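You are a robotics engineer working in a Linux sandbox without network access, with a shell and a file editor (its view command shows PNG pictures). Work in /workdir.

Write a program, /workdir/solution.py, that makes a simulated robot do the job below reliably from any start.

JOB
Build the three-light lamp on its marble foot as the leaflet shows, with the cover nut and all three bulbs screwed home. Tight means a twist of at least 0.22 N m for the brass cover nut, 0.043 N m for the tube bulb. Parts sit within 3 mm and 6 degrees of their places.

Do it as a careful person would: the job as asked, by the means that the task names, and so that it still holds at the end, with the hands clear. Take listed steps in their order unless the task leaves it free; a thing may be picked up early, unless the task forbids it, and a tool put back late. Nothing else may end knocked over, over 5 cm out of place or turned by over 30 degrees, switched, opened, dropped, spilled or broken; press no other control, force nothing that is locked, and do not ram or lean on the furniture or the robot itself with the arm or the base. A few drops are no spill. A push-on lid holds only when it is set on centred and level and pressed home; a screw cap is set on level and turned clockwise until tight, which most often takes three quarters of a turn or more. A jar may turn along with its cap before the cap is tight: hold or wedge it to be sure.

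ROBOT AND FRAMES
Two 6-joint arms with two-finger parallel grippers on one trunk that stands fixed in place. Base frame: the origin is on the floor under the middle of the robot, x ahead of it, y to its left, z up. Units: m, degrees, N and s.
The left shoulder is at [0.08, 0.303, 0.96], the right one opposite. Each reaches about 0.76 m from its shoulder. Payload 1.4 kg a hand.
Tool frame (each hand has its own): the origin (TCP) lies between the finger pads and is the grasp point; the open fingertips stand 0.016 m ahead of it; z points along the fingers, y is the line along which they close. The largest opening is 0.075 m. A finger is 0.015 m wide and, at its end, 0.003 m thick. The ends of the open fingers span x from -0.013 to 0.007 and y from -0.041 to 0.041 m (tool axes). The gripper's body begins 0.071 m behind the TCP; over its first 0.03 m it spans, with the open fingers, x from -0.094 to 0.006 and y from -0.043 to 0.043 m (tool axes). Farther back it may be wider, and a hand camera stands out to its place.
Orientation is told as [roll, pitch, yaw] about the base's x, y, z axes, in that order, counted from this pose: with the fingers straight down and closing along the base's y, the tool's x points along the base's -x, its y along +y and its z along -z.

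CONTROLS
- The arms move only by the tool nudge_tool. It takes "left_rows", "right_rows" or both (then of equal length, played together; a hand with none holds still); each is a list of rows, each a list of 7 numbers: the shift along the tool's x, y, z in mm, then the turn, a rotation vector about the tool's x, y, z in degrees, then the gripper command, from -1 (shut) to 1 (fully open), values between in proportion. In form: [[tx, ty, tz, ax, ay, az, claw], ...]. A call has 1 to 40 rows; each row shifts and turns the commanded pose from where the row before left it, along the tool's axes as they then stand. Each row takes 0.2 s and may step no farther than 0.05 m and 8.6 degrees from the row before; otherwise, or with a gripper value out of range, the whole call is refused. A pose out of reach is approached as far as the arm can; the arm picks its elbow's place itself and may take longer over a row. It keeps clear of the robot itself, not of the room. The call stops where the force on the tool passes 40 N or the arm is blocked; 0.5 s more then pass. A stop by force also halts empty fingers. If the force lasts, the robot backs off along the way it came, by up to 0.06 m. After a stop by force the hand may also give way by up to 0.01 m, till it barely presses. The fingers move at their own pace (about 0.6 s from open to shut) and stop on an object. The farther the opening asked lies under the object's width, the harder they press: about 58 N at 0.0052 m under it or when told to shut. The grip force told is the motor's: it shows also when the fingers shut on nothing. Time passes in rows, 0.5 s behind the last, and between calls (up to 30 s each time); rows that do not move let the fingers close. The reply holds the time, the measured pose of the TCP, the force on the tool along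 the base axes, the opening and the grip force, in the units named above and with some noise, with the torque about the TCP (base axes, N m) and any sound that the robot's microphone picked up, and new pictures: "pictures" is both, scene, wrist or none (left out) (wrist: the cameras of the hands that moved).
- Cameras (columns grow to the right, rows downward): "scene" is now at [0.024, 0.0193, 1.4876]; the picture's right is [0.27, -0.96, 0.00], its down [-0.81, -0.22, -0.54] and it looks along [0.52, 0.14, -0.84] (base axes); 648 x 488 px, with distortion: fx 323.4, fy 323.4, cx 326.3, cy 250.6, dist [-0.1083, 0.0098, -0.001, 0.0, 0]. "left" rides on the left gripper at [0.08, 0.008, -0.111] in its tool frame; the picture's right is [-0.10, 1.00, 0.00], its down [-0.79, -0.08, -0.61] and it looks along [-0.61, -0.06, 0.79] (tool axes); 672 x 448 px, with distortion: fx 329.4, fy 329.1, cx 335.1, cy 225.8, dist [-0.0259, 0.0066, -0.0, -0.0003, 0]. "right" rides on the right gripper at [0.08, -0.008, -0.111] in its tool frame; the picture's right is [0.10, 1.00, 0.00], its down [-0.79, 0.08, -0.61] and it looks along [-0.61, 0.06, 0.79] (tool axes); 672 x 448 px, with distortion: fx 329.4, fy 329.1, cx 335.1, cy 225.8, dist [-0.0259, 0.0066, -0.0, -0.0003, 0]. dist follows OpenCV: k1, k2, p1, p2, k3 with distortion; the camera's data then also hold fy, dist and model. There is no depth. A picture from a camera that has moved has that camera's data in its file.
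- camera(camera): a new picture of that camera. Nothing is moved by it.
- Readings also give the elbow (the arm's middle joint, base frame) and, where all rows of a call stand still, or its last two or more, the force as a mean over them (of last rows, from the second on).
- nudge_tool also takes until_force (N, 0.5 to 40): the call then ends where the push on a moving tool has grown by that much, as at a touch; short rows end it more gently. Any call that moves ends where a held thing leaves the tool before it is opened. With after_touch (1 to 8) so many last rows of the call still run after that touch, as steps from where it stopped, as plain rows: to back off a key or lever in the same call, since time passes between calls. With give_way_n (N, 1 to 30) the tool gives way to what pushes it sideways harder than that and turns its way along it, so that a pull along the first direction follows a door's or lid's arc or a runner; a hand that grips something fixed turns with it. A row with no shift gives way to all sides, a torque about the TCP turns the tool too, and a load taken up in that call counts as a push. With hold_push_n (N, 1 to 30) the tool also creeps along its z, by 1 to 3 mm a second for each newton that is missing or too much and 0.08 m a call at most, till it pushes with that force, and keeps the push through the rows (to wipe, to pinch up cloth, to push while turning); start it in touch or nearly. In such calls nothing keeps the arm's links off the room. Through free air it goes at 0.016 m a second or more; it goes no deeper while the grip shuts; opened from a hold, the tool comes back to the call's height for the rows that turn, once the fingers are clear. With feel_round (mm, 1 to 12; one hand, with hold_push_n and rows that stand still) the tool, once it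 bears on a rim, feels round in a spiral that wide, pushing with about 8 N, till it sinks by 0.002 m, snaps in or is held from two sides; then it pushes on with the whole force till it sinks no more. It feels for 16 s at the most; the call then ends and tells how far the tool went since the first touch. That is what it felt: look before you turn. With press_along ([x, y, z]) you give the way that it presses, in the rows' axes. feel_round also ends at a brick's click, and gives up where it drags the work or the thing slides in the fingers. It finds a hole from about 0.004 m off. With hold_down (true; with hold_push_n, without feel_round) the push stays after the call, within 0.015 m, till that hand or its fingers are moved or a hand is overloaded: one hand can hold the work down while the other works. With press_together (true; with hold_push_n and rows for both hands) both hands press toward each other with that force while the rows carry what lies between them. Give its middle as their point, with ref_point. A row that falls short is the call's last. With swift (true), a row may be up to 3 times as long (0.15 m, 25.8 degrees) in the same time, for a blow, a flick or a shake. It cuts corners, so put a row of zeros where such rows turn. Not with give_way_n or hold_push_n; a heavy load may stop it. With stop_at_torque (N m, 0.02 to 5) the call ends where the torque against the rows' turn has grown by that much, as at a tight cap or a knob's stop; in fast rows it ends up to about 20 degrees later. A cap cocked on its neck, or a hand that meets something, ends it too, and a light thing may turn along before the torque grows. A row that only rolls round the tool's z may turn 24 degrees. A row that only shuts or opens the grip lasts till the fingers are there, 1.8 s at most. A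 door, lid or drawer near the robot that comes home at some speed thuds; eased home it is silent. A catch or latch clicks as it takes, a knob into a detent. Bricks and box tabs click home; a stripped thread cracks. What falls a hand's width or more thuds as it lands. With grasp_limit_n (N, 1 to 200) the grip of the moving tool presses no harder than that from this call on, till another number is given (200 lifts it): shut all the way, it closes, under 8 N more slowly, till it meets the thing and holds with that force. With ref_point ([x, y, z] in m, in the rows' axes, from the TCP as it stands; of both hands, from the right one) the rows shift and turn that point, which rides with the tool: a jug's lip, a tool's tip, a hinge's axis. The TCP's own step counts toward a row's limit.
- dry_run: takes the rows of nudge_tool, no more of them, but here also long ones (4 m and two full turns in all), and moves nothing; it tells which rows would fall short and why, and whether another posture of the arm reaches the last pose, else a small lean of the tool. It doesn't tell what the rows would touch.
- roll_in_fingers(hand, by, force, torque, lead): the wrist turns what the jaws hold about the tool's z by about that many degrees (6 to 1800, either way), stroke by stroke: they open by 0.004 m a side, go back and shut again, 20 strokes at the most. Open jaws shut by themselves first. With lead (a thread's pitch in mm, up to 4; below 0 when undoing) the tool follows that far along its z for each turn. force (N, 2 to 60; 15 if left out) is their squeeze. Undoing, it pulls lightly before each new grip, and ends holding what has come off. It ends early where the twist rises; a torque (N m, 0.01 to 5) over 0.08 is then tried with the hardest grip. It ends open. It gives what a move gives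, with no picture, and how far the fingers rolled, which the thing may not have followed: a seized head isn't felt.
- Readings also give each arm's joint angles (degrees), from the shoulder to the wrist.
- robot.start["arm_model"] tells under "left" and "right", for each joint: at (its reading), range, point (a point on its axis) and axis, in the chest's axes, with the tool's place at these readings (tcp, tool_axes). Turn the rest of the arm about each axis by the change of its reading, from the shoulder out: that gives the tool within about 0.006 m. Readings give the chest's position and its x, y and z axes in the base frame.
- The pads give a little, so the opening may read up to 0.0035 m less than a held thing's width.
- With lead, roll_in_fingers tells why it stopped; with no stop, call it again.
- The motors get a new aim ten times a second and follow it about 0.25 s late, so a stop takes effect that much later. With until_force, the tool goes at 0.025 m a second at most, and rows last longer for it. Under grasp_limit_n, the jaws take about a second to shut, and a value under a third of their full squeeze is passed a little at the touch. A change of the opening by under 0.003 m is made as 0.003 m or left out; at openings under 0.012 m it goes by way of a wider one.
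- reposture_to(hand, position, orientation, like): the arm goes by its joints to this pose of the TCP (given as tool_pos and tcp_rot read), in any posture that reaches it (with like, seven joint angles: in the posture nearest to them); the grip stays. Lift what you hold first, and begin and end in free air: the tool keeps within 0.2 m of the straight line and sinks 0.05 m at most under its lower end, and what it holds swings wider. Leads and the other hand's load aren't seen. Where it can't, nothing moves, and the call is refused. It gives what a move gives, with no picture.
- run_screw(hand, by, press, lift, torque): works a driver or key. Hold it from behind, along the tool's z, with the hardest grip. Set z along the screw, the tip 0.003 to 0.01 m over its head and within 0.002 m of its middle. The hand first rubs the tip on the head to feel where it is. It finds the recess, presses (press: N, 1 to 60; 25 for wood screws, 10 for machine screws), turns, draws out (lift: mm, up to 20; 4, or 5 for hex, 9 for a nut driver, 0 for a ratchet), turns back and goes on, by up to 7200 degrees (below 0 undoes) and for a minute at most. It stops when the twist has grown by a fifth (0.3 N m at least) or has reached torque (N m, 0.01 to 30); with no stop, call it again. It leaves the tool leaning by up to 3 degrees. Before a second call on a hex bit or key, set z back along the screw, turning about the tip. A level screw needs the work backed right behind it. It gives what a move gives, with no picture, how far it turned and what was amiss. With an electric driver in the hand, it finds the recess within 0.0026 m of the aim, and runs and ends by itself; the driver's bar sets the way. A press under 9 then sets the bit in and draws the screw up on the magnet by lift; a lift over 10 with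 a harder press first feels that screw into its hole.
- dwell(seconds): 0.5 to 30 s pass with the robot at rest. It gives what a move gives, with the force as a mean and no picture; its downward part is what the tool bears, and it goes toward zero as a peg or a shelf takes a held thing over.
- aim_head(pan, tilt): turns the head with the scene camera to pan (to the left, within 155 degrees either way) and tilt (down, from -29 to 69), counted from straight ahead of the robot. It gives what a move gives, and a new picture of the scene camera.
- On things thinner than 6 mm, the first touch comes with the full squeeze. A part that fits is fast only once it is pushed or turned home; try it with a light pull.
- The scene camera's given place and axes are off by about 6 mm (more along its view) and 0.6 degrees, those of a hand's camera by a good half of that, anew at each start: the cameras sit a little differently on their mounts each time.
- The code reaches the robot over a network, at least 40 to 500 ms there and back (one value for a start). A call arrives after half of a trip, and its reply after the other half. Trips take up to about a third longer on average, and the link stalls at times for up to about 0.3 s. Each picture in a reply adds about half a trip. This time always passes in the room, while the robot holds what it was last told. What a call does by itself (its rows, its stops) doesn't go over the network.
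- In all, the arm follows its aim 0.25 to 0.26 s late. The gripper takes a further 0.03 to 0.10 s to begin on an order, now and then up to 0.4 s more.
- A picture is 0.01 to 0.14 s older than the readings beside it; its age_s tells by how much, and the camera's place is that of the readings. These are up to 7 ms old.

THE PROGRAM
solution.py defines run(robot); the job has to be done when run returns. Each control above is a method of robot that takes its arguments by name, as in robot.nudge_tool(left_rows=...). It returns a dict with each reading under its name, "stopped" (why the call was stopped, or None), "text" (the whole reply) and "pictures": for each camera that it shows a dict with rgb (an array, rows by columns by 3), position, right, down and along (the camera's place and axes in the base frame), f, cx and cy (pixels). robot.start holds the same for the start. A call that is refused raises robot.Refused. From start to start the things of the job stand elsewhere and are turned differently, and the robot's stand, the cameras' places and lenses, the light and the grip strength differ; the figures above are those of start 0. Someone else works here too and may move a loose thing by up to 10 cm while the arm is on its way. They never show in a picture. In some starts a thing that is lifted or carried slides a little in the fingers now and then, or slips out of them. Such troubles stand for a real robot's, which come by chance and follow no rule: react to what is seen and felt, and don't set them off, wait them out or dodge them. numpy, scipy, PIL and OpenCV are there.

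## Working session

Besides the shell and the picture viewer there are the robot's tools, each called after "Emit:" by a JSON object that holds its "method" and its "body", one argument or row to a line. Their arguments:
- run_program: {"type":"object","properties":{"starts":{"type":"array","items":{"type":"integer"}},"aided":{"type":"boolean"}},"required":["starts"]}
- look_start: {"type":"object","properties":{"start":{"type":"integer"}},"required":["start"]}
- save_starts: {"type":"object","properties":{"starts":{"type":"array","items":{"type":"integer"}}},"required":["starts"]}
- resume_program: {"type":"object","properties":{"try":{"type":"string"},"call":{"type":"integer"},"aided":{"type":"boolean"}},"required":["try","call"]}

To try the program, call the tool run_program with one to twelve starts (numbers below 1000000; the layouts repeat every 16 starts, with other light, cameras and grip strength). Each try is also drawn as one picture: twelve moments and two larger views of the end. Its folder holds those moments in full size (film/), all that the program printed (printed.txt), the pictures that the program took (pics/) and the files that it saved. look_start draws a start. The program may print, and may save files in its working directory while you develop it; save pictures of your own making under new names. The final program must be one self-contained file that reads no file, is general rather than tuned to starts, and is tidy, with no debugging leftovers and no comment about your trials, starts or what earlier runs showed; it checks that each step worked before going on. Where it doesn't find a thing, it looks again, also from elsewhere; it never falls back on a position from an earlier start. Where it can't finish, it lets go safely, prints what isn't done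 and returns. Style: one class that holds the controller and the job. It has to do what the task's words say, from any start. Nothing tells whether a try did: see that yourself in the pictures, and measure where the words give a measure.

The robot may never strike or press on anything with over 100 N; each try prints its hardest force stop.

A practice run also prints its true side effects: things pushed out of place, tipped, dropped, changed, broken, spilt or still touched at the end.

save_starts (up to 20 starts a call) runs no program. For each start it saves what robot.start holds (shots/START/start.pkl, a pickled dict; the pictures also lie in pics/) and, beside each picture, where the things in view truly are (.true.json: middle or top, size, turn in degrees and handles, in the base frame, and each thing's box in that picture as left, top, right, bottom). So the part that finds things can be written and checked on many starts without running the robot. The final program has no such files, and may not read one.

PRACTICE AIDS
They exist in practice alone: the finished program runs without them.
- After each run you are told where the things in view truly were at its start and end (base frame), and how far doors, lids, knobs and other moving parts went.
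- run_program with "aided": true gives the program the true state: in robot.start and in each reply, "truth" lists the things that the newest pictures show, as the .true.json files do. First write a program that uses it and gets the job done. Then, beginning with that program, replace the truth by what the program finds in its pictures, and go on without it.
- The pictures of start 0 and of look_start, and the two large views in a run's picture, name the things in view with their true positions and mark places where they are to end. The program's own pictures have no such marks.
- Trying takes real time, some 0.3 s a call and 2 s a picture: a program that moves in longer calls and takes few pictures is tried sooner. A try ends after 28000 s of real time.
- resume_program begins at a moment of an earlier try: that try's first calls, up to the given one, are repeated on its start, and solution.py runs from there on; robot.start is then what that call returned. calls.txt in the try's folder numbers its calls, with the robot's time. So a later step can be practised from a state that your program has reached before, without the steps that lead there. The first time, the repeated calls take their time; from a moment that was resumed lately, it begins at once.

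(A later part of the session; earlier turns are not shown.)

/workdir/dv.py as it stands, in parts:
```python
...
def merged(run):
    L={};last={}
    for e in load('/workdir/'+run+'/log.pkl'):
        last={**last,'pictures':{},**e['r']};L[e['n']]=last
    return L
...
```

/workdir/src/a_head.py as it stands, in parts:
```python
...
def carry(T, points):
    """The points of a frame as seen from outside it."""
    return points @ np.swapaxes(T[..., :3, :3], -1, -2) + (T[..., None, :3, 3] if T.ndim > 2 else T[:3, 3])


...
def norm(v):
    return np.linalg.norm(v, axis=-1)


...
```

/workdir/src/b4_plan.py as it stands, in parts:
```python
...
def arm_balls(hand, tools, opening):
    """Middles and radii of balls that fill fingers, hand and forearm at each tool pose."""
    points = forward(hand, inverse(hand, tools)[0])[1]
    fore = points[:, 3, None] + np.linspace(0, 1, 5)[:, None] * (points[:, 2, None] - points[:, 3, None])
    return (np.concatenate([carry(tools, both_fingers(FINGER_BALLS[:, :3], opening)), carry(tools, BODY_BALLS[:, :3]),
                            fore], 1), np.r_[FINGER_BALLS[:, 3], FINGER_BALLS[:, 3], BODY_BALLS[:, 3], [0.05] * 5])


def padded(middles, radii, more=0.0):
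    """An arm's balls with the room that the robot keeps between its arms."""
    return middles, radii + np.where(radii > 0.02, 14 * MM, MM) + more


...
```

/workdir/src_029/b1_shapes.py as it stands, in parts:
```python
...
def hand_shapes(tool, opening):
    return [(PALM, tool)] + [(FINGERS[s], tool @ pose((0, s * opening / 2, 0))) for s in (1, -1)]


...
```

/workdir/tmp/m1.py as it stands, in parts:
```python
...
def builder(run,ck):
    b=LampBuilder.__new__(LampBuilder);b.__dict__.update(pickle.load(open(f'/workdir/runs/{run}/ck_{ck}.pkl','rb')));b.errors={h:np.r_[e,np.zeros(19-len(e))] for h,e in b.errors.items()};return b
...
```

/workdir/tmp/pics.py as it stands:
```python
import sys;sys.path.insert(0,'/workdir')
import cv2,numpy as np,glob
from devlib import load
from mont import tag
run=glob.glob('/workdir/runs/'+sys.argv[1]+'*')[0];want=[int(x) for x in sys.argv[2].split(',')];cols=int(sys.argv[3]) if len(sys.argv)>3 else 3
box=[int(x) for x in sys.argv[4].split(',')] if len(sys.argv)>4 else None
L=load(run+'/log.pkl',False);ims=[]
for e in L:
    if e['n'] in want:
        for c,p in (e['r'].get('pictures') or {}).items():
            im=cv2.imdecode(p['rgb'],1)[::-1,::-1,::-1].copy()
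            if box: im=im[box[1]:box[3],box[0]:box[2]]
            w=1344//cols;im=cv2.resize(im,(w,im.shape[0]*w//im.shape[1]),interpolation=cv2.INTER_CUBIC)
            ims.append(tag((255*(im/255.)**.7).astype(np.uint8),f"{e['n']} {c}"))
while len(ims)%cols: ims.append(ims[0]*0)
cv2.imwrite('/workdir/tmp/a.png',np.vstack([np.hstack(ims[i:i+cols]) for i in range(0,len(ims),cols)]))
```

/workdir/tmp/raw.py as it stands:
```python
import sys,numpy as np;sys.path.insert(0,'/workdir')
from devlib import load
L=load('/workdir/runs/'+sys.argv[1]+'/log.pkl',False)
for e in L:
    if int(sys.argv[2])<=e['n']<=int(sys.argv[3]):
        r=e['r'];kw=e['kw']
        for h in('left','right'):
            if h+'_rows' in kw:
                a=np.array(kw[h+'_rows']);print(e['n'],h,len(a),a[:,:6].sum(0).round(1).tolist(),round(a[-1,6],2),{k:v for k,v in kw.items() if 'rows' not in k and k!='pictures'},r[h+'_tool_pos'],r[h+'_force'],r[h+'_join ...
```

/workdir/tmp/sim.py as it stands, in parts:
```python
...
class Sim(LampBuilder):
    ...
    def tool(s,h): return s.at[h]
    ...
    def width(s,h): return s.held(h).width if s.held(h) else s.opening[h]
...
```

```bash
cd /workdir && sed -n 1,140p src/b3_find.py && ./lg 034_start30 385 500 | cut -c1-220 | grep -v -e stroke -e opened -e ' back ' | tail -60
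```

```text
# ---------------------------------------------------------------- finding things on the table

TABLE = 0.74
CELL = 5 * MM
MAP = np.stack(np.meshgrid(np.arange(0.12, 0.76, CELL), np.arange(-0.58, 0.92, CELL), indexing="ij"), -1)
COUNTS = {"foot": 1, "block": 1, "column": 1, "hub": 1, "nut": 1, "arm": 3, "cup": 3, "sleeve": 3, "shade": 3,
          "bulb": 3}
SYMMETRY = {"hub": 120 * DEG, "arm": 360 * DEG, "block": 180 * DEG}
LYING = pose((0, 0, 0), (0, np.pi / 2, 0))


def grounded(kind, T):
    """T at the height at which the thing rests on the table, or an upright bulb in a hole of the block."""
    raised = 4 * MM * (kind == "bulb" and T[2, 2] > 0.9)
    return shifted(T, (TABLE + raised - carry(T, SHAPES[kind].corners)[:, 2].min()) * UP)


def resting(kind, attitude):
    """The pose of a thing that rests in this attitude with its middle over the origin."""
    return grounded(kind, shifted(attitude, -carry(attitude, SHAPES[kind].middle)))


def usual_rests(kind):
    return [resting(kind, LYING if kind == "bulb" else np.eye(4))]


def all_rests(kind):
    """Also the attitudes in which a thing may lie after a fall: those that keep its weight lowest."""
    if kind in ("bulb", "foot", "block"):
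        return usual_rests(kind)
    shape = SHAPES[kind]
    pitch, spin = np.meshgrid(np.arange(30, 181, 2), np.arange(0, 360, 6) if kind == "arm" else [0], indexing="ij")
    attitudes = pose(turn=np.multiply.outer(pitch * DEG, (0, 1, 0))) @ pose(turn=np.multiply.outer(spin * DEG, UP))
    height = -(attitudes[..., 2, :3] @ (shape.corners - shape.centre).T).min(-1)
    low = np.argwhere(height == ndimage.minimum_filter(height, (21, 9), mode=("nearest", "wrap")))
    return usual_rests(kind) + [resting(kind, attitudes[i, j]) for i, j in low
                                if i > 0 and (pitch[i, j] < 180 or kind != "arm")]


def hues(view):
    r, g, b = np.moveaxis(np.log(cv2.GaussianBlur(view.rgb, (0, 0), 1.2).astype(np.float32) + 10), -1, 0)
    return np.dstack([r - g, b - g, g])


def table_hue(views):
    """The commonest colour where the table must be."""
    cells = MAP[36:80:2, 76:220:2].reshape(-1, 2)
    found = []
    for view in views:
        pixels, depth = project(view, np.c_[cells, np.full(len(cells), TABLE)])
        found.append(sample(hues(view), pixels)[in_picture(view, pixels, depth) & (sample(view.open, pixels) > 0)])
    found = np.vstack(found)
    counts, us, vs = np.histogram2d(found[:, 0], found[:, 1], np.arange(-0.4, 0.4, 0.01))
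    i, j = np.unravel_index(ndimage.gaussian_filter(counts, 1).argmax(), counts.shape)
    return np.median(found[norm(found[:, :2] - (us[i] + 0.005, vs[j] + 0.005)) < 0.03], 0)


def paint_odds(view, bare):
    """For each pixel, how well it suits each paint. `bare` is the table's colour in this camera."""
    u, v, light = np.moveaxis(hues(view) - np.float32(bare), -1, 0)

    def over(value, soft):
        return np.clip(0.5 + value / (2 * soft), 0, 1)

    pale = over(u - 0.032, 0.012) * over(0.2 - u, 0.03)
    return np.dstack([over(-v - 0.9 * u - 0.1 - 0.1 * over(0.3 - light, 0.2), 0.06) * over(u - 0.03, 0.02),
                      over(u + v - 0.25, 0.1) * over(u - 0.2, 0.06),
                      over(v - u - 0.35, 0.12),
                      pale * over(v + 0.25, 0.05) * over(light + 0.55, 0.25),
                      np.maximum(pale * over(v - 0.01, 0.02) * over(-0.15 - light, 0.2), over(-1.6 - light, 0.25)),
                      over(u - 0.1, 0.02) * over(0.2 - u, 0.03) * over(v + 0.15, 0.05) * over(light + 0.1, 0.3),
                      over(0.034 - abs(u), 0.012) * over(0.09 - abs(v), 0.03) * over(light + 1.8, 0.2)])


def votes(views, bare, layers):
    """For each cell over the table, layer by layer, the mean of what the views show there."""
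    points = np.float32(np.concatenate(np.broadcast_arrays(MAP[None], np.array(layers)[:, None, None, None]), -1)[..., :3])
    total, weight = np.zeros(points.shape[:3] + (7,), np.float32), np.zeros(points.shape[:3], np.float32)
    for view in views:
        pixels, depth = project(view, points[0])
        near = (norm(points[0] - view.T[:3, 3]) < 0.6) & (depth > 0) & (np.abs(pixels - (336, 224)) < 480).all(-1)
        if near.any():
            pixels, depth = project(view, points[:, near])
            share = in_picture(view, pixels, depth) * sample(view.open, pixels) / norm(points[:, near] - view.T[:3, 3]) ** 3
            odds = paint_odds(view, bare[view.hand])
            total[:, near] += np.concatenate([sample(odds[..., :4].copy(), pixels), sample(odds[..., 4:].copy(), pixels)],
                                             -1) * share[..., None]
            weight[:, near] += share
    return total / (weight[..., None] + 2)


def bare_table(views, bare):
    """The cells of the map in which the table's top shows."""
    labels = ndimage.label(ndimage.binary_opening(votes(views, bare, [TABLE])[0, ..., BARE] > 0.4))[0]
    return labels == 1 + np.bincount(labels[labels > 0], minlength=2)[1:].argmax()


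def distance_to(cells):
    return ndimage.distance_transform_edt(~cells) * CELL


def work_region(top):
    """The open part of the table with all that stands in it or at its rim."""
    filled = ndimage.binary_fill_holes(distance_to(top) <= 0.025)
    return distance_to(distance_to(~filled) > 0.07) < 0.095


def hull_of(cells):
    hull = np.zeros(MAP.shape[:2], np.uint8)
    return cv2.fillConvexPoly(hull, cv2.convexHull(np.int32(cells[:, ::-1])), 1) > 0


def footprint(shape, T):
    """The cells of the map that a thing covers."""
    cells = np.zeros(MAP.shape[:2], np.uint8)
    for facet in np.int32(np.round((carry(T, shape.facets)[..., 1::-1] - MAP[0, 0, ::-1]) / CELL)):
        cv2.fillConvexPoly(cells, facet, 1)
    return cells > 0


def colour_guesses(volume, region, kind, rest, most):
    """The poses at which a thing best suits the colours seen, and stands out from what is round it."""
    shape = SHAPES[kind]
    shown = shape.areas * (shape.paints != STEEL) * (shape.normals[:, 2] > 0.5 if kind == "block" else 1)
    picks = np.searchsorted(np.cumsum(shown), (np.arange(40) + 0.5) / 40 * shown.sum())
    a, b = (np.arange(40) * np.array([[0.618], [0.414]]) + 0.5) % 1
    probes = (np.array([a * b, (1 - a) * b, (1 - a) * (1 - b), a * (1 - b)]).T[:, None] @ shape.facets[picks])[:, 0]
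    shell = probes + 11 * MM * shape.normals[picks]
    if kind == "block":
        shell = probes * (1, 1, 0) / np.abs(probes[:, :2] / (0.09, 0.032)).max(1)[:, None] + probes * UP
    outside = cKDTree(shape.spots).query(shell)[0] > 8 * MM
    turn = SYMMETRY.get(kind, 0) * (kind != "hub") if abs(rest[2, 2]) > 0.99 else 2 * np.pi
    poses = pose(turn=np.outer(np.arange(0, max(turn, 1e-6), 10 * DEG), UP)) @ rest

    def mean(points, paints):
        cells = np.round((points - (0, 0, TABLE + CELL / 2)) / CELL).astype(int)
        found = [volume[paint, min(max(k, 0), volume.shape[1] - 1), 24 + i:, 24 + j:][:MAP.shape[0], :MAP.shape[1]]
                 for (i, j, k), paint in zip(cells, paints) if k >= -1]
387 lamp [-0.3 -1.2  0.3] 0.14 0.76 1
387 seated [-1.5  0.1  5.4] 0.0 0.79 286
391 lamp [-0.8 -0.5  0.7] -0.22 0.73 1
391 seated [-0.3 -0.3  3.5] 0.0 0.78 277
395 lamp [-0.5  0.8  0.8] -0.61 0.73 1
395 seated [ 0.6 -0.6  2. ] 0.0 0.75 276
399 lamp [-0.1  0.   0.9] -0.11 0.77 1
399 seated [-0.8 -0.1  2.3] 0.0 0.8 274
403 lamp [-0.4  0.5  1.3] -0.29 0.77 1
403 seated [-1.2 -0.1  1.7] 0.0 0.79 273
407 lamp [0.5 0.  1.2] 0.08 0.76 1
407 seated [-1.1  0.   0.9] 0.0 0.78 272
409   !! ['stopped in row 9 (left hand): the torque grew by the amount asked; the commanded pose is now the measured one']
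411 lamp [ 0.1 -0.4  0.6] -0.14 0.75 1
411 seated [-1.  -0.1  0.4] 0.0 0.77 275
413   !! ['stopped in row 2 (left hand): the torque grew by the amount asked; the commanded pose is now the measured one']
415 lamp [0.1 0.2 0.9] 0.13 0.77 1
415 seated [-1.3 -0.1  0.6] 0.0 0.78 277
417 ===== bulb 1 clock 1017.9 real 1358 cpu 68
417 leg bulb air right 8.83
419 rests bulb [-1.2  0.7  1.6]
423 rests bulb [-0.  -0.5  0.2]
425 gripped bulb right 105.0 [-0.2 -0.1 -1.2] -1.4 12.8
432 SETBACK the fingers met something beside the bulb
435 ===== bulb 1 clock 1064.3 real 1405 cpu 72
435 leg bulb air right 9.23
441 SETBACK the fingers met something beside the bulb
444 ===== bulb 1 clock 1082.6 real 1428 cpu 74
444 leg bulb air right 10.11
444 SETBACK no free way for the right hand
446 ===== end clock 1094.3 real 1441 cpu 76
```

```bash
cd /workdir && ./lg 034_start30 417 446 all | cut -c1-200; sed -n 140,223p src/b3_find.py; python tmp/pics.py 034_start30 419,423,426,427,428,431,437,440 3; python tmp/raw.py 034_start30 428 433 | cut -c1-400
```

```text
417 ===== bulb 1 clock 1017.9 real 1358 cpu 68
417 leg bulb air right 8.83
419   fit rest bulb r 0.81 325 [-0.4  0.2  1.1 -0. ]
419 rests bulb [-1.2  0.7  1.6]
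420 settle right [1.5 1.5 1.9] [ 0.3 -0.2 -0.2]
421 settle right [1.6 1.3 1.2] [ 0.3 -0.3  0.2]
422 settle right [0.1 0.  0.3] [ 0.  -0.2 -0.2]
423   fit rest bulb r 0.78 376 [-0.  -0.2  0.1  0. ]
423 rests bulb [-0.  -0.5  0.2]
425 gripped bulb right 105.0 [-0.2 -0.1 -1.2] -1.4 12.8
426   fit held bulb r 0.68 383 [-0.1 -0.5  0.2 -0.  -0.1 -0.6]
426 hold moved bulb [-0.3 -0.9  0.6] [-0.  -0.2 -0.7]
427   fit held bulb r 0.73 383 [-0.2 -0.1  0.9  0.1  0.7  0.2]
427 hold moved bulb [-0.4 -0.   0.7] [0.1 2.  0.2]
428   fit held bulb l 0.82 179 [-0.2  0.8 -0.8 -0.1 -0.5  0.2]
428 hold moved bulb [-0.5  0.8 -0.8] [-0.1 -1.4  0.3]
429 settle left [-0.3  1.2 -2.8] [0.4 0.1 0.2]
430 settle left [-0.2  0.8 -1.8] [0.4 0.2 0.1]
431   fit held bulb l 0.73 213 [ 0.4 -0.1  0.  -0.1 -0.1 -0.2]
431 hold moved bulb [ 0.7 -0.2  0.2] [-0.1 -0.2 -0.3]
432 SETBACK the fingers met something beside the bulb
435 ===== bulb 1 clock 1064.3 real 1405 cpu 72
435 leg bulb air right 9.23
436   fit held bulb r 0.7 382 [-0.4 -0.5  1.1  0.2  0.7 -0.2]
436 hold moved bulb [-0.7 -0.5  1.1] [ 0.2  2.  -0.2]
437   fit held bulb l 0.75 174 [-0.4  0.8 -1.6 -0.1 -0.5  0. ]
437 hold moved bulb [-0.8  0.7 -2.4] [-0.1 -1.6  0. ]
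438 settle left [-0.7  1.2  2.4] [-0.2 -0.2  0. ]
439 settle left [-0.4  1.   1.6] [ 0.1 -0.1 -0.2]
440   fit held bulb l 0.7 213 [-0.1 -0.4  0.6 -0.1  0.  -0.3]
440 hold moved bulb [-0.3 -0.5  1.2] [-0.1  0.1 -0.3]
441 SETBACK the fingers met something beside the bulb
444 ===== bulb 1 clock 1082.6 real 1428 cpu 74
444 leg bulb air right 10.11
444 SETBACK no free way for the right hand
446 ===== end clock 1094.3 real 1441 cpu 76
                 for (i, j, k), paint in zip(cells, paints) if k >= -1]
        return sum(found) / len(found)

    merits = np.array([mean(carry(T, probes - 2 * MM * shape.normals[picks]), shape.paints[picks])
                       - mean(carry(T, shell[outside]), shape.paints[picks][outside]) for T in poses])
    merit = merits.max(0) * region
    peaks = np.argwhere((merit == ndimage.maximum_filter(merit, 5)) & (merit > 0.06))
    peaks = sorted(map(tuple, peaks), key=lambda peak: -merit[peak])[:most]
    return [(shifted(poses[merits[:, i, j].argmax()], (*MAP[i, j], 0)), merit[i, j]) for i, j in peaks]


def best_views(views, shape, T, count, others=()):
    middle = carry(T, shape.middle)
    near = sorted([view for view in views if in_picture(view, *project(view, middle))],
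                  key=lambda view: norm(view.T[:3, 3] - middle))[:2 * count + 1]
    return sorted(near, key=lambda view: -outline(view, shape, T, others, 40).weights.sum())[:count]


def is_round(kind, T):
    """Whether a thing looks the same however it is turned about the vertical."""
    return kind not in SYMMETRY and abs(T[2, 2]) > 0.98


def locate(views, kind, T, shift, others=(), lift=1.5 * MM, any_yaw=False):
    """Fits a thing that rests near T."""
    shape = SHAPES[kind]
    middle = carry(T, 35 * MM * UP if kind == "bulb" else shape.middle)
    free = freedom(middle, np.diag([shift, shift, lift]), [] if is_round(kind, T) else [(8 if any_yaw else 5) * DEG * UP])
    yaws = {"hub": np.arange(0, 120, 24), "bulb": [0, 180]}.get(kind, [0]) if any_yaw and not is_round(kind, T) else [0]
    return max((search(views, shape, turned(T, yaw * DEG * UP, middle), free, others, tries=1 + 2 * (len(yaws) < 3))
                for yaw in yaws), key=lambda found: found.share)


def find_things(views, bare, region, wanted, known, rests):
    """Finds up to the wanted number of each kind in a region of the map, away from the known (shape, pose) pairs."""
    volume = np.moveaxis(votes(views, bare, TABLE + CELL * (np.arange(16) + 0.5)), -1, 0)
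    taken = []
    for shape, T in known:
        cells, heights = footprint(shape, T), carry(T, shape.corners)[:, 2] - TABLE
        if heights.min() < 0.01:
            volume[:, :int(heights.max() / CELL) + 1, cells] = 0
            taken += [cells] * (shape is not SHAPES["block"])
    region = region & ~np.any([np.zeros_like(region), *taken], 0)
    volume = np.pad(volume, ((0, 0), (0, 0), (24, 24), (24, 24)))
    guesses = []
    for kind, count in wanted.items():
        starts = [start for rest in rests(kind) for start in colour_guesses(volume, region, kind, rest, 2 * count + 4)]
        if kind == "bulb":
            starts += [(grounded(kind, T @ pose((x * MM, 0, 0))), 0.5)
                       for shape, T in known if shape is SHAPES["block"] for x in HOLES]
        for T, colour in starts:
            found = locate(best_views(views, SHAPES[kind], T, 3, known), kind, T, 3 * MM, known, any_yaw=True)
            guesses.append(Record(kind=kind, T=found.T, share=found.share, colour=colour,
                                  merit=(found.share + 0.3 * min(colour, 0.5)) * min(1, found.length / 150)))
    things = []
    for guess in sorted(guesses, key=lambda g: -g.merit):
        if guess.merit > 0.55 and sum(t.kind == guess.kind for t in things) < wanted[guess.kind]:
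            cells = footprint(SHAPES[guess.kind], guess.T)
            if guess.kind == "block" or all((cells & c).sum() <= 0.25 * min(cells.sum(), c.sum()) for c in taken):
                things.append(guess)
                taken += [cells] * (guess.kind != "block")
    return things, guesses


def levelling(things):
    """The move that takes the plane on which the things stand to the table's height."""
    feet = np.array([t.T[:3, 3] for t in things if t.kind != "bulb"]) - (0.4, 0.2, TABLE)
    rates, weights = np.c_[np.ones(len(feet)), feet[:, :2]], np.ones(len(feet))
    for _ in range(5):
        plane = np.linalg.solve(rates.T @ (weights[:, None] * rates) + np.diag([0.01, 0.005, 0.005]),
                                rates.T @ (weights * feet[:, 2]))
        weights = 1 / (1 + ((rates @ plane - feet[:, 2]) / MM) ** 2)
    return turned(pose((0, 0, -plane[0])), (-plane[2], plane[1], 0), (0.4, 0.2, TABLE))


def clutter(free, top):
    """Points on all that may stand where the table's top doesn't show: the farther in, the higher it may be."""
    cells = np.argwhere(top)
    depth = np.minimum(distance_to(free), distance_to(~hull_of(np.vstack([cells, cells + (80, 12)]))) - 2 * CELL)
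    height = np.clip(3 * depth + 40 * depth ** 2, 0, 0.3) * (depth > 0)
    levels = np.arange(CELL, 0.3, CELL)
    solid = height[..., None] >= levels
    i, j, k = np.nonzero(solid & ~ndimage.binary_erosion(np.pad(solid, ((0, 0), (0, 0), (0, 1))), border_value=1)[..., :-1])
    return thinned(np.c_[MAP[i, j], TABLE + levels[k]], 8 * MM)
428 left 21 [-166.3, -419.2, 133.3, 43.0, -38.8, 15.4] 0.17 {} [0.3351, -0.0883, 1.0116] [0.5, -0.3, 0.2] [49.4, 6.2, 0.0, 109.6, 5.9, 80.2, 21.0] 0.0452  
429 left 14 [-0.4, -2.2, 38.7, -1.5, 0.5, 0.2] 0.17 {} [0.3507, -0.1174, 0.9902] [-0.4, 0.9, 2.5] [51.0, 14.4, 0.0, 103.8, 4.4, 82.9, 21.7] 0.0452  
430 left 9 [-0.6, -1.2, -0.4, 0.2, -0.1, 0.0] 0.17 {} [0.3507, -0.1178, 0.9912] [-1.4, 1.9, -0.4] [51.0, 14.4, 0.0, 103.5, 4.8, 82.9, 21.7] 0.0452  
432 left 5 [-1.8, 0.4, 27.0, 0.4, -0.6, 0.2] 0.17 {} [0.3616, -0.1319, 0.9857] [-2.4, 5.2, 2.0] [51.0, 18.3, 0.0, 100.0, 3.9, 82.6, 21.3] 0.0449  
433 left 1 [0.0, 0.0, 0.0, 0.0, 0.0, 0.0] 0.73 {'grasp_limit_n': 200} [0.3668, -0.1261, 0.9823] [-1.0, 6.2, 1.7] [50.3, 18.3, 0.0, 100.4, 4.2, 83.1, 21.2] 0.0647  
```

View /workdir/tmp/a.png

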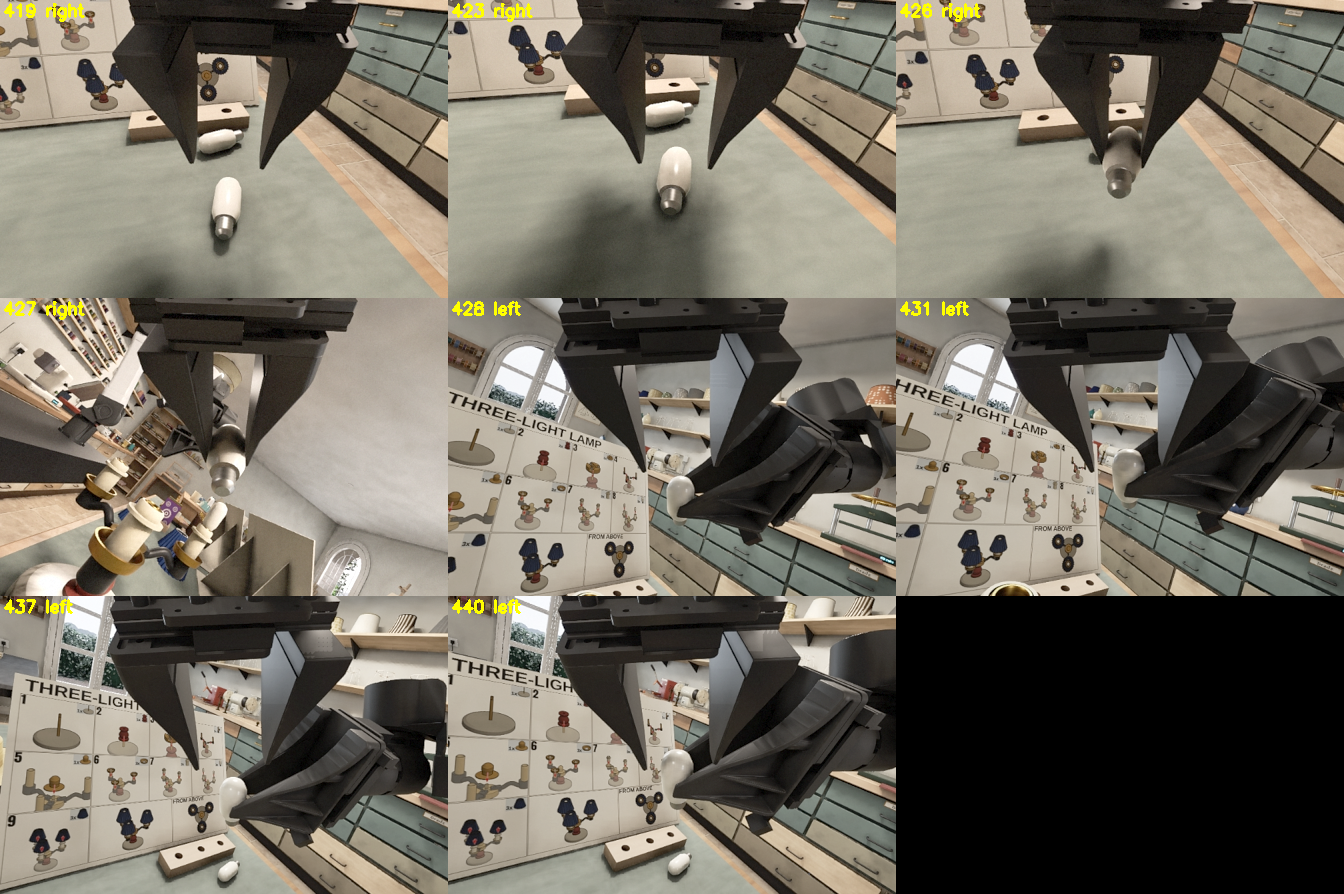

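```bash
cd /workdir && cat tmp/m1.py; cat tmp/raw.py; sed -n '/def hand_shapes/,$p' src/b1_shapes.py; grep -n -i "finger" src/b1_shapes.py; sed -n '/^class Shape/,/^def /p' src/b1_shapes.py
```

```text
import sys;sys.path.insert(0,'/workdir')
from dv import *
def builder(run,ck):
    b=LampBuilder.__new__(LampBuilder);b.__dict__.update(pickle.load(open(f'/workdir/runs/{run}/ck_{ck}.pkl','rb')));b.errors={h:np.r_[e,np.zeros(19-len(e))] for h,e in b.errors.items()};return b
def viewof(b,L,n,h):
    b.reply=L[n];return b.view(h)
if __name__=='__main__':
    b=builder('013_start1',18);L=merged('runs/013_start1');ims=[]
    for n,h in ((42,'left'),(41,'right')):
        v=viewof(b,L,n,h);F=b.base(STEM).T
        f=search([v],SHAPES['foot'],F,freedom(F[:3,3],np.eye(3)*2*MM))
        print((f.T-F)[:3,3]*1000)
        c=project(v,carry(f.T,np.array([0,0,.022])))[0];s=-12;A=np.c_[np.eye(2)*s,250-s*c]
        im=cv2.warpAffine(v.rgb[:,:,::-1].copy(),A,(500,500),flags=cv2.INTER_CUBIC)
        for z in (18,21,24,27):
            a=np.arange(24)*15*DEG
            for p in project(v,carry(f.T,np.c_[3.6*np.cos(a),3.6*np.sin(a),0*a+z]*MM))[0]@A[:,:2].T+A[:,2]: cv2.circle(im,(int(p[0]),int(p[1])),1,{18:(0,0,255),21:(0,255,0),24:(255,0,0),27:(0,0,0)}[z],-1)
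        ims.append(im)
    montage(ims,2)
import sys,numpy as np;sys.path.insert(0,'/workdir')
from devlib import load
L=load('/workdir/runs/'+sys.argv[1]+'/log.pkl',False)
for e in L:
    if int(sys.argv[2])<=e['n']<=int(sys.argv[3]):
        r=e['r'];kw=e['kw']
        for h in('left','right'):
            if h+'_rows' in kw:
                a=np.array(kw[h+'_rows']);print(e['n'],h,len(a),a[:,:6].sum(0).round(1).tolist(),round(a[-1,6],2),{k:v for k,v in kw.items() if 'rows' not in k and k!='pictures'},r[h+'_tool_pos'],r[h+'_force'],r[h+'_joint angles'],r[h+'_gripper_width'],r['stopped'] or '',r.get('heard',''))
def hand_shapes(tool, opening):
    return [(PALM, tool)] + [(FINGERS[s], tool @ pose((0, s * opening / 2, 0))) for s in (1, -1)]


def joined(things, about=np.zeros(3), within=np.inf):
    """Several things, given as (shape, pose), as one shape that is fitted by its edges near a point."""
    def gathered(name, moves):
        return np.concatenate([getattr(shape, name) @ T[:3, :3].T + moves * T[:3, 3] for shape, T in things])

    spots, corners = gathered("spots", 1), gathered("corners", 1)
    distances, middle = norm(spots - about), (corners.min(0) + corners.max(0)) / 2
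    near = distances < max(within, distances.min() + within / 3)
    return Record(spots=spots[near], along=gathered("along", 0)[near], sides=gathered("sides", 0)[near],
                  lengths=np.concatenate([shape.lengths for shape, _ in things])[near],
                  crease=np.concatenate([shape.crease for shape, _ in things])[near], corners=corners, middle=middle,
                  facets=gathered("facets", 1), normals=gathered("normals", 0), radius=norm(corners - middle).max())
96:def finger_shape(side):
105:FINGERS = {side: finger_shape(side) for side in (1, -1)}
129:    return [(PALM, tool)] + [(FINGERS[s], tool @ pose((0, s * opening / 2, 0))) for s in (1, -1)]
class Shape:
    """A skin of four-cornered facets, from lofts: (rings of corners in mm, paint)."""

    def __init__(self, *lofts, spacing=2.0, blank=lambda x, y, z: False):
        self.lofts, corners, facets, edges, paints = lofts, [], [], [], []
        for rings, paint in lofts:
            n, m = rings.shape[:2]
            v = sum(map(len, corners)) + np.arange(n * m).reshape(n, m)
            f = sum(map(len, facets)) + np.arange((n - 1) * m).reshape(n - 1, m)
            w = np.roll(v, -1, 1)
            corners.append(rings.reshape(-1, 3) * MM)
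            facets.append(np.stack([v[:-1], w[:-1], w[1:], v[1:]], -1).reshape(-1, 4))
            edges += [np.stack([v[1:-1], w[1:-1], f[:-1], f[1:]], -1).reshape(-1, 4),
                      np.stack([v[1:], v[:-1], np.roll(f, 1, 1), f], -1).reshape(-1, 4)]
            paints.append(np.full(f.size, paint))
        self.corners, edges = np.vstack(corners), np.vstack(edges)
        self.facets, self.paints = self.corners[np.vstack(facets)], np.concatenate(paints)
        areas = np.cross(self.facets[:, 2] - self.facets[:, 0], self.facets[:, 3] - self.facets[:, 1]) / 2
        self.normals, self.areas = unit(areas), norm(areas)
        lengths = norm(self.corners[edges[:, 1]] - self.corners[edges[:, 0]])
        counts = np.ceil(lengths / (spacing * MM) - 1e-3).astype(int)
        which = np.repeat(np.arange(len(edges)), counts)
        self.edges = edges[which]
        self.share = (np.arange(len(which)) - (np.cumsum(counts) - counts)[which] + 0.5) / counts[which]
        start, end = self.corners[self.edges[:, 0]], self.corners[self.edges[:, 1]]
        self.spots, self.along = start + self.share[:, None] * (end - start), unit(end - start)
        self.lengths = (lengths / np.maximum(counts, 1))[which]
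        self.sides = self.normals[self.edges[:, 2:]]
        self.crease = (((self.sides[:, 0] * self.sides[:, 1]).sum(1) < np.cos(50 * DEG))
                       & ~np.asarray(blank(*self.spots.T / MM)))
        self.middle = (self.corners.min(0) + self.corners.max(0)) / 2
        self.centre = self.areas @ self.facets.mean(1) / self.areas.sum()
        self.radius = norm(self.corners - self.middle).max()
        self.skin = thinned(self.spots, 5 * MM)

    def lofts_at(self, T):
        return [(carry(T, rings * MM) / MM, paint) for rings, paint in self.lofts]


def thinned(points, cell):
```

```bash
cd /workdir && sed -n 92,127p src/b1_shapes.py; cat dv.py | head -40; cat > tmp/h1.py <<'E'
import sys;sys.path.insert(0,'/workdir/tmp')
from m1 import *
run=sys.argv[1]
b=builder(run,int(sys.argv[2]));L=merged('runs/'+run)
for n in map(int,sys.argv[3].split(',')):
    b.reply=L[n]
    P={h:np.vstack([carry(T,s.spots) for s,T in hand_shapes(b.tool(h),b.width(h))]) for h in HANDS}
    d,k=cKDTree(P['left']).query(P['right']);i=d.argmin()
    print(n,'gap',round(d[i]/MM,1),'on right',carry(inv(b.tool('right')),P['right'][i])/MM,'on left',carry(inv(b.tool('left')),P['left'][k[i]])/MM,b.width('left'),b.width('right'))
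    (a,ra),(c,rc)=[padded(*arm_balls(h,b.tool(h)[None],b.width(h))) for h in HANDS]
    print('   balls',(norm(a[0][:,None]-c[0])-ra[:,None]-rc).min()/MM, 'right tcp in left',(inv(b.tool('left'))@b.tool('right'))[:3].round(3).tolist(), L[n]['left_force'],L[n]['right_force'])
E
python tmp/h1.py 034_start30 417 430,432,433,439,441
```

```text
                 stack(BLACK, [oblong(inner, outer, -half, half)] * 2, [0, high]), (bow, BLACK),
                 lathe(BLACK, [3.1, high, 3.1, high + 0.1, 0, high + 0.1], 12, (-EYE / MM, 0, 0)))


def finger_shape(side):
    z, x, inner, outer = np.array([[-76, -94, 3, 25], [-53, -80, 3, 25], [-32, -45, 1.5, 17.5], [-10, -26, 0, 8],
                                   [0, -17, 0, 6], [15, -4, 0, 3]]).T
    y = np.sort([side * inner, side * outer], 0)
    return Shape(stack(BLACK, [oblong(x[k], 7, *y[:, k]) for k in range(6)], z))


PIN, EYE = 19.8 * MM, 74.9 * MM        # hub's middle to a pin; an arm's tube to its eye
HOLES = (-52, 0, 52)                   # mm along the block
FINGERS = {side: finger_shape(side) for side in (1, -1)}
PALM = Shape(stack(BLACK, [oblong(-94, 8, -43, 43)] * 2, [-105, -62]))
SHAPES = {
    "foot": Shape(lathe(WHITE, [0, 0, 67.8, 0, 67.8, 14.1, 61.5, 18.3, 3.65, 22.6], 48),
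                  lathe(BRASS, [3.65, 22.6, 3.65, 115, 2.5, 118, 0, 118], 16), spacing=3),
    "column": Shape(lathe(RED, [0, 0, 24, 0, 24, 4.7, 15.2, 9.9, 20.5, 17, 22.8, 25, 21.4, 30, 17.3, 38, 12.4, 46.1,
                                20.6, 53, 20.6, 58, 4.2, 58, 4.2, 40])),
    "hub": hub_shape(),
    "arm": arm_shape(),
    "nut": Shape(lathe(BRASS, [0, 0, 27, 0, 27, 2.1, 12, 6.3, 12, 19.1, 13.85, 22.8, 13.95, 28.8, 12.3, 34, 9.1, 38.2,
                               4.8, 41, 0, 41.9])),
    "cup": Shape(lathe(BRASS, [12.5, 0, 23, 0, 25.5, 10.6, 22.9, 10.6, 20.9, 2.6, 10.1, 2.6, 12.5, 0])),
    "sleeve": Shape(lathe(WHITE, [0, 0, 13.45, 0, 13.45, 37, 18.95, 37, 18.95, 40, 13.4, 40, 13.4, 48.2, 12.2, 50,
                                  9.9, 50, 9.9, 20])),
    "bulb": Shape(lathe(STEEL, [0, 0, 4.1, 0, 6.5, 2.8, 6.5, 13.9, 0, 13.9], 24),
                  lathe(WHITE, [0, 13.9, 9, 13.9, 12, 21.4, 12, 47, 9.55, 54.2, 4.1, 57.6, 0, 57.7], 24)),
    "shade": Shape(lathe(BLUE, [46.5, 0, 48, 0, 27.8, 69, 26.7, 69.6], 40),
                   lathe(WHITE, [26.7, 69.6, 26.7, 69.7, 23.7, 69.7, 23.7, 60], 40), spacing=3),
    "block": Shape(stack(WOOD, [oblong(-80, 80, -22, 22)] * 2, [0, 18]),
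                   *[lathe(WOOD, [7.2, 18, 7.2, 18.1, 0, 18.1], 16, (x, 0, 0)) for x in HOLES], spacing=3),
}


"""offline helpers"""
import sys,pickle,time,glob
for f in sorted(glob.glob('/workdir/src/[ab]*.py')): exec(compile(open(f).read(),f,'exec'))
from devlib import load,rpy2R
from mont import montage,tag
np.set_printoptions(precision=2,suppress=True,linewidth=170)
def merged(run):
    L={};last={}
    for e in load('/workdir/'+run+'/log.pkl'):
        last={**last,'pictures':{},**e['r']};L[e['n']]=last
    return L
def readpose(r,h):
    T=pose(r[h+'_tool_pos']);T[:3,:3]=rpy2R(r[h+'_tcp_rot']);return T
def qof(r,h): return np.radians(np.array(r[h+'_joint angles'])[[0,1,3,4,5,6]])
def toolof(r,h,E): return corrected(h,qof(r,h),E[h])@readpose(r,h)
def cal(r,c,E):
    p=r['pictures'][c];v=Record(hand=c if c!='scene' else None,rgb=p['rgb'],given=camera_pose(p),K=np.array([[p['f'],0,p['cx']],[0,p['fy'],p['cy']],[0,0,1.]]),dist=np.array(p['dist'],float))
    v.T=v.given
    if v.hand:
        v.q=qof(r,c);v.read=readpose(r,c);m=corrected(c,v.q,E[c]);v.tool=m@v.read;v.T=seated(m@v.given,v.tool,E[c][6:12])
    v.hands=[s for h in HANDS for s in hand_shapes(toolof(r,h,E),r[h+'_gripper_width'])]
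    return prepare(v)
def draw(v,things,size=400,t='',others=(),pad=1.25,about=None):
    """crop round the first thing with outlines"""
    sh,T=things[0][:2];px=project(v,carry(T,sh.corners))[0] if about is None else project(v,about)[0]
    lo,hi=np.maximum(px.min(0),0),np.minimum(px.max(0),v.rgb.shape[1::-1]);c=(lo+hi)/2;w=max((hi-lo).max()*pad,30);s=size/w*(-1 if v.hand else 1)
    A=np.c_[np.eye(2)*s,size/2-s*c];im=cv2.warpAffine(v.rgb[:,:,::-1].copy(),A,(size,size),flags=cv2.INTER_CUBIC);im=(255*(im/255.)**.65).astype(np.uint8)
    for k,(sh,T) in enumerate(things):
        l=outline(v,sh,T,[x for j,x in enumerate(things) if j!=k]+list(others))
        if len(l.points):
            for p in project(v,carry(T,l.points))[0]@A[:,:2].T+A[:,2]: cv2.circle(im,(int(p[0]*16),int(p[1]*16)),16,[(0,255,0),(255,0,255),(0,255,255),(255,255,0)][k%4],-1,cv2.LINE_AA,4)
    return tag(im,t)
KIND={'foot':'foot','column':'column','hub':'hub','lamp arm':'arm','nut':'nut','cup':'cup','sleeve':'sleeve','shade':'shade','bulb':'bulb'}
def truths(tr):
    out=[]
    for t in tr:
        k=[v for n,v in KIND.items() if n in t['name']]
        if not k: continue
        k=k[0];T=upright(*t['centre'][:2],t['foot_top_z'][0],t['yaw']*DEG)
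        if k=='arm': T=T@pose((.035,0,0))
430 gap 2.2 on right [-25.36  11.3   -9.29] on left [  2.42 -25.6   15.  ] 0.0452 0.0226
   balls -0.8048235923229533 right tcp in left [[0.288, 0.953, 0.091, -0.001], [0.248, -0.166, 0.955, -0.009], [0.925, -0.253, -0.284, 0.041]] [-1.4, 1.9, -0.4] [-0.1, -1.7, 0.4]
432 gap 0.4 on right [-24.07  11.3   -7.86] on left [  2.42 -23.7   15.  ] 0.0449 0.0226
   balls -3.034830996684829 right tcp in left [[0.292, 0.954, 0.069, -0.001], [0.182, -0.126, 0.975, -0.01], [0.939, -0.272, -0.211, 0.039]] [-2.4, 5.2, 2.0] [2.4, -4.3, -1.9]
433 gap 0.7 on right [-25.03  11.3  -10.  ] on left [  2.42 -35.35  15.  ] 0.0647 0.0226
   balls -2.5636486364264677 right tcp in left [[0.291, 0.955, 0.064, -0.001], [0.165, -0.116, 0.979, -0.02], [0.942, -0.274, -0.191, 0.04]] [-1.0, 6.2, 1.7] [0.7, -6.8, -2.4]
439 gap 2.8 on right [-26.   14.3 -10. ] on left [  6.08 -25.05  15.  ] 0.0441 0.0226
   balls 1.8586389958526972 right tcp in left [[0.305, 0.948, 0.091, 0.002], [0.258, -0.174, 0.95, -0.007], [0.917, -0.266, -0.298, 0.042]] [0.5, -0.3, -0.8] [0.2, -1.0, 0.8]
441 gap 0.2 on right [-26.   14.3 -10. ] on left [  6.08 -24.65  15.  ] 0.0438 0.0226
   balls -0.3584596645066296 right tcp in left [[0.327, 0.943, 0.064, 0.002], [0.227, -0.144, 0.963, -0.007], [0.918, -0.3, -0.261, 0.041]] [-3.1, 4.2, 2.2] [0.4, -3.4, -2.0]
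```

```bash
cd /workdir && for s in 26 28 30 31 32; do echo "--- $s"; grep -B7 -A3 SETBACK runs/034_start$s/dev.txt | grep -v -e '  fit' -e settle | cut -c1-330 | head -42; done
```

```text
--- 26
11 ===== foot 3 clock 49.6 real 95 cpu 21
11 leg hub table left 5.58
13 rests hub [-0.  -2.2  0.2]
15 rests hub [-1.  -1.5  0.4]
15 SETBACK the hub isn't where it was
15 ===== foot 3 clock 80.7 real 119 cpu 23
15 view left 0.01 [-133.6   44.1   27.4]
15 view right 0.61 [74.6 38.2 31.9]
--
576 seated [0.8 1.5 8.6] 0.0 0.79 190
576 seated [-0.4 -0.6  4.8] 0.0 0.47 161
576 ===== bulb 1 clock 1578.1 real 2142 cpu 109
576 strokes right 7.08 22.0 12
577   !! ['left hand out of reach, approached as far as the arm can: row 8 (row 8: the arm would meet the other arm; short by 0.012 m and 4.0 degrees)']
577 SETBACK the left hand was stopped on its way
579   !! ['right hand out of reach, approached as far as the arm can: row 1 (row 1: the arm would meet the other arm; short by 0.009 m and 0.0 degrees)']
580 ===== bulb 1 clock 1585.4 real 2150 cpu 110
580 strokes right 7.26 22.0 12
581   !! ['left hand out of reach, approached as far as the arm can: row 1 (row 1: the arm would meet the other arm; short by 0.011 m and 3.0 degrees)']
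581 SETBACK the left hand was stopped on its way
581 ===== bulb 1 clock 1586.5 real 2151 cpu 110
581 strokes left 7.45 15.0 13
--- 28
317 seated [-0.6 -0.2 -0.2] 0.0 0.75 620
317 seated [ 0.4 -0.   0.2] 0.0 0.72 282
317 ===== sleeve 2 clock 806.6 real 1069 cpu 63
317 leg sleeve direct left 0.32
318   !! ["right hand out of reach, approached as far as the arm can: row 2 (row 2: the arm would meet the robot's body; short by 0.005 m and 1.0 degrees)"]
318 SETBACK the right hand was stopped on its way
318 ===== sleeve 2 clock 809.4 real 1071 cpu 64
318 leg sleeve direct left 1.1
--- 30
267 seated [ 0.4 -0.9  0.2] 0.0 0.77 611
267 seated [ 0.2  1.  -0.4] 0.0 0.7 345
267 ===== cup 2 clock 666.8 real 899 cpu 49
267 leg cup direct left 0.01
268   !! ["right hand out of reach, approached as far as the arm can: row 1 (row 1: the arm would meet the robot's body; short by 0.007 m and 1.0 degrees)"]
268 SETBACK the right hand was stopped on its way
268 ===== cup 2 clock 668.9 real 901 cpu 50
268 leg cup direct left 1.23
--
427 hold moved bulb [-0.4 -0.   0.7] [0.1 2.  0.2]
428 hold moved bulb [-0.5  0.8 -0.8] [-0.1 -1.4  0.3]
431 hold moved bulb [ 0.7 -0.2  0.2] [-0.1 -0.2 -0.3]
432 SETBACK the fingers met something beside the bulb
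435 ===== bulb 1 clock 1064.3 real 1405 cpu 72
435 leg bulb air right 9.23
436 hold moved bulb [-0.7 -0.5  1.1] [ 0.2  2.  -0.2]
437 hold moved bulb [-0.8  0.7 -2.4] [-0.1 -1.6  0. ]
440 hold moved bulb [-0.3 -0.5  1.2] [-0.1  0.1 -0.3]
441 SETBACK the fingers met something beside the bulb
444 ===== bulb 1 clock 1082.6 real 1428 cpu 74
444 leg bulb air right 10.11
444 SETBACK no free way for the right hand
446 ===== end clock 1094.3 real 1441 cpu 76
--- 31
364 ===== bulb 0 clock 984.4 real 1256 cpu 62
364 leg bulb air right 6.41
366 rests bulb [ 1.  -2.   2.1]
368 rests bulb [ 3.4 -6.7 -0.4]
368 SETBACK the bulb isn't where it was
374 ===== bulb 0 clock 1009.9 real 1273 cpu 65
374 view left 0.8 [-63.1  36.4  31.4]
374 view right 0.02 [68.3 45.6 27.7]
--- 32
85 rests arm [ 0.7 -1.2 -1.7]
87 gripped arm left 30.0 [-1.6 -1.1 -1.2] -0.8 39.8
88   !! ['stopped in row 7 (left hand): the held thing left the tool; the commanded pose is now the measured one']
88 SETBACK the arm slipped out of the fingers
91 ===== arm 0 clock 250.1 real 266 cpu 29
91 view left 0.0 [-16.3  45.9  27.3]
91 view right 1.24 [77.8 38.9 34.1]
```

```bash
cd /workdir && python tmp/raw.py 034_start26 574 583 | cut -c1-300; python tmp/raw.py 034_start28 312 319 | cut -c1-300; python tmp/raw.py 034_start30 262 269 | cut -c1-300; python tmp/h1.py 034_start26 576 576,577,579,581; ./lg 034_start26 11 30 | cut -c1-200; ./lg 034_start31 364 385 | cut -c1-200;  ./lg 034_start32 83 110 | cut -c1-200; python tmp/pics.py 034_start26 13,15 2; cp tmp/a.png tmp/b.png; python tmp/pics.py 034_start31 366,368 2; python - <<'E'
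import cv2,numpy as np
cv2.imwrite('/workdir/tmp/a.png',np.vstack([cv2.imread('/workdir/tmp/b.png'),cv2.imread('/workdir/tmp/a.png')]))
E
```

```text
574 right 1 [0.0, 0.0, 0.0, 0.0, 0.0, 0.0] 0.17 {'grasp_limit_n': 200} [0.2495, 0.0397, 0.9496] [0.8, 0.1, 0.3] [60.8, 18.9, 0.0, 89.0, 54.3, 89.5, -0.8] 0.0437  
575 right 5 [-0.8, -0.3, -64.9, 0.0, 0.0, -0.0] 0.17 {} [0.2396, 0.0215, 1.0048] [0.5, -0.4, -0.5] [60.7, 15.2, 0.0, 81.2, 66.4, 89.4, -0.9] 0.0437  
577 left 20 [-58.8, 222.2, 72.7, 1.8, 47.8, 0.1] 1.0 {} [0.196, 0.1977, 0.9635] [-0.1, -0.3, -0.2] [59.6, -21.7, 0.0, 127.8, 71.5, 124.4, 51.6] 0.0749  
578 right 1 [0.0, 0.0, 0.0, 0.0, 0.0, 0.0] 0.7 {'grasp_limit_n': 200} [0.2394, 0.0222, 1.0064] [0.4, -0.3, -0.9] [60.6, 15.2, 0.0, 80.9, 66.6, 89.2, -0.9] 0.0638  
579 right 5 [-0.7, -0.3, -64.8, 0.0, 0.0, -0.0] 0.7 {} [0.2394, 0.0222, 1.0064] [0.0, 0.0, -0.5] [60.6, 15.2, 0.0, 80.9, 66.6, 89.2, -0.9] 0.0638  
580 right 1 [0.0, 0.0, 0.0, 0.0, 0.0, 0.0] 1.0 {'grasp_limit_n': 200} [0.2389, 0.0223, 1.0064] [0.1, 0.1, 0.7] [60.6, 15.0, 0.0, 81.1, 66.3, 89.0, -0.9] 0.0749  
581 left 10 [-40.2, 151.3, 41.1, 19.3, 22.3, -6.6] 1.0 {} [0.1961, 0.1976, 0.9636] [-0.2, -1.0, 0.4] [59.6, -21.7, 0.0, 127.7, 71.5, 124.4, 51.6] 0.0749  
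582 right 17 [225.5, -338.6, -31.0, 16.1, 7.6, 58.7] 1.0 {} [0.2539, -0.3525, 0.9852] [0.0, -0.5, -0.6] [-13.7, -16.0, 0.0, 116.2, 69.3, 88.1, -14.1] 0.0749  
583 left 7 [-61.5, -145.3, -55.8, 11.2, 19.6, -18.7] 0.12 {} [0.2359, 0.039, 1.0119] [-0.9, 1.8, -0.4] [54.9, 9.9, 0.0, 85.3, 80.6, 101.5, 65.4] 0.0422  
576 gap 74.7 on right [  0.07  46.85 -76.  ] on left [-79.17 -62.27 -52.5 ] 0.0749 0.0437
   balls 54.748213106906704 right tcp in left [[0.405, 0.528, 0.747, -0.091], [-0.911, 0.305, 0.278, -0.079], [-0.081, -0.793, 0.604, 0.086]] [-0.4, 0.6, 0.3] [0.5, -0.4, -0.5]
577 gap 14.7 on right [-69.17  44.53 -46.5 ] on left [-93.01 -62.45 -76.  ] 0.0749 0.0437
   balls -3.0564457228603734 right tcp in left [[0.386, 0.813, 0.435, -0.089], [-0.894, 0.446, -0.041, -0.153], [-0.227, -0.373, 0.899, -0.044]] [-0.1, -0.3, -0.2] [0.4, -0.1, -0.8]
579 gap 10.4 on right [-82.5   56.9  -57.11] on left [ -94.    -43.   -100.11] 0.0749 0.0638
   balls -4.347577593314146 right tcp in left [[0.388, 0.812, 0.437, -0.09], [-0.894, 0.447, -0.036, -0.152], [-0.224, -0.376, 0.899, -0.045]] [-0.9, 0.0, -0.5] [0.0, 0.0, -0.5]
581 gap 5.5 on right [-83.5   62.45 -58.75] on left [ -94.    -43.   -104.02] 0.0749 0.0749
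   balls -7.818989035476995 right tcp in left [[0.391, 0.81, 0.438, -0.089], [-0.893, 0.448, -0.032, -0.152], [-0.222, -0.379, 0.899, -0.045]] [-0.2, -1.0, 0.4] [0.1, 0.6, 0.1]
11 found [] {}
11 site [0.3 0. ] 50 5.27 14.19
11 ===== foot 3 clock 49.6 real 95 cpu 21
11 leg hub table left 5.58
13 rests hub [-0.  -2.2  0.2]
15 rests hub [-1.  -1.5  0.4]
15 SETBACK the hub isn't where it was
15 ===== foot 3 clock 80.7 real 119 cpu 23
17   !! ['right hand out of reach, approached as far as the arm can: row 10 (row 10: the arm would meet the other arm; short by 0.016 m and 2.0 degrees)']
18   !! ['left hand out of reach, approached as far as the arm can: row 1 (row 1: the arm would meet the other arm; short by 0.01 m and 3.0 degrees)']
18 found [] {'hub': 1}
23   !! ['right hand out of reach, approached as far as the arm can: row 25 (row 25: the arm would meet the other arm; short by 0.005 m and 4.0 degrees)']
24   !! ['right hand out of reach, approached as far as the arm can: row 6 (row 6: the arm would meet the other arm; short by 0.004 m and 2.0 degrees)']
364 lamp [ 2.4 -1.5  1.4] -0.09 0.75 1
364 seated [-0.4 -1.   2. ] 0.0 0.71 638
364 seated [ 0.9 -0.7  0.4] 0.0 0.64 447
364 ===== bulb 0 clock 984.4 real 1256 cpu 62
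364 leg bulb air right 6.41
366 rests bulb [ 1.  -2.   2.1]
368 rests bulb [ 3.4 -6.7 -0.4]
368 SETBACK the bulb isn't where it was
374 ===== bulb 0 clock 1009.9 real 1273 cpu 65
377 found [] {'bulb': 1}
379 lamp [-2.9 -2.2  0.7] -0.82 0.81 1
379 seated [-2.   1.5  1.5] 0.0 0.1 223
379 seated [-1.7  0.8  9. ] 0.0 0.15 268
379 seated [-0.2  0.9  9. ] 14.56 0.2 252
379 seated [-0.   1.   1.4] 12.89 0.27 228
85 rests arm [ 0.7 -1.2 -1.7]
87 gripped arm left 30.0 [-1.6 -1.1 -1.2] -0.8 39.8
88   !! ['stopped in row 7 (left hand): the held thing left the tool; the commanded pose is now the measured one']
88 SETBACK the arm slipped out of the fingers
91 ===== arm 0 clock 250.1 real 266 cpu 29
94 found [('arm', 0.62, 0)] {}
94 ===== arm 0 clock 262.1 real 277 cpu 32
94 leg arm direct left 0.82
95 rests arm [ 1.3  0.4 -1.6]
98 rests arm [-1.1 -1.7 -0.4]
100 gripped arm left 30.0 [-2.6 -1.1 -1.9] -0.8 39.6
101 ===== mount arm 0 clock 279.1 real 291 cpu 33
108 lamp [ 2.3  2.4 -1.5] 0.36 0.66 2
108 sight right [ 1.9 -1.6 -0.5] [ 1.8 -0.4 -0.7] [0.3 3.1]
108 miss [-3.6  0.3 26.3] FalseTraceback (most recent call last):
  File "/workdir/tmp/raw.py", line 9, in <module>
    a=np.array(kw[h+'_rows']);print(e['n'],h,len(a),a[:,:6].sum(0).round(1).tolist(),round(a[-1,6],2),{k:v for k,v in kw.items() if 'rows' not in k and k!='pictures'},r[h+'_tool_pos'],r[h+'_force'],r[h+'_joint angles'],r[h+'_gripper_width'],r['stopped'] or '',r.get('heard',''))
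                                                                                                                                                                       ~^^^^^^^^^^^^^^^
KeyError: 'left_tool_pos'
Traceback (most recent call last):
  File "/workdir/tmp/raw.py", line 9, in <module>
    a=np.array(kw[h+'_rows']);print(e['n'],h,len(a),a[:,:6].sum(0).round(1).tolist(),round(a[-1,6],2),{k:v for k,v in kw.items() if 'rows' not in k and k!='pictures'},r[h+'_tool_pos'],r[h+'_force'],r[h+'_joint angles'],r[h+'_gripper_width'],r['stopped'] or '',r.get('heard',''))
                                                                                                                                                                       ~^^^^^^^^^^^^^^^
KeyError: 'left_tool_pos'
```

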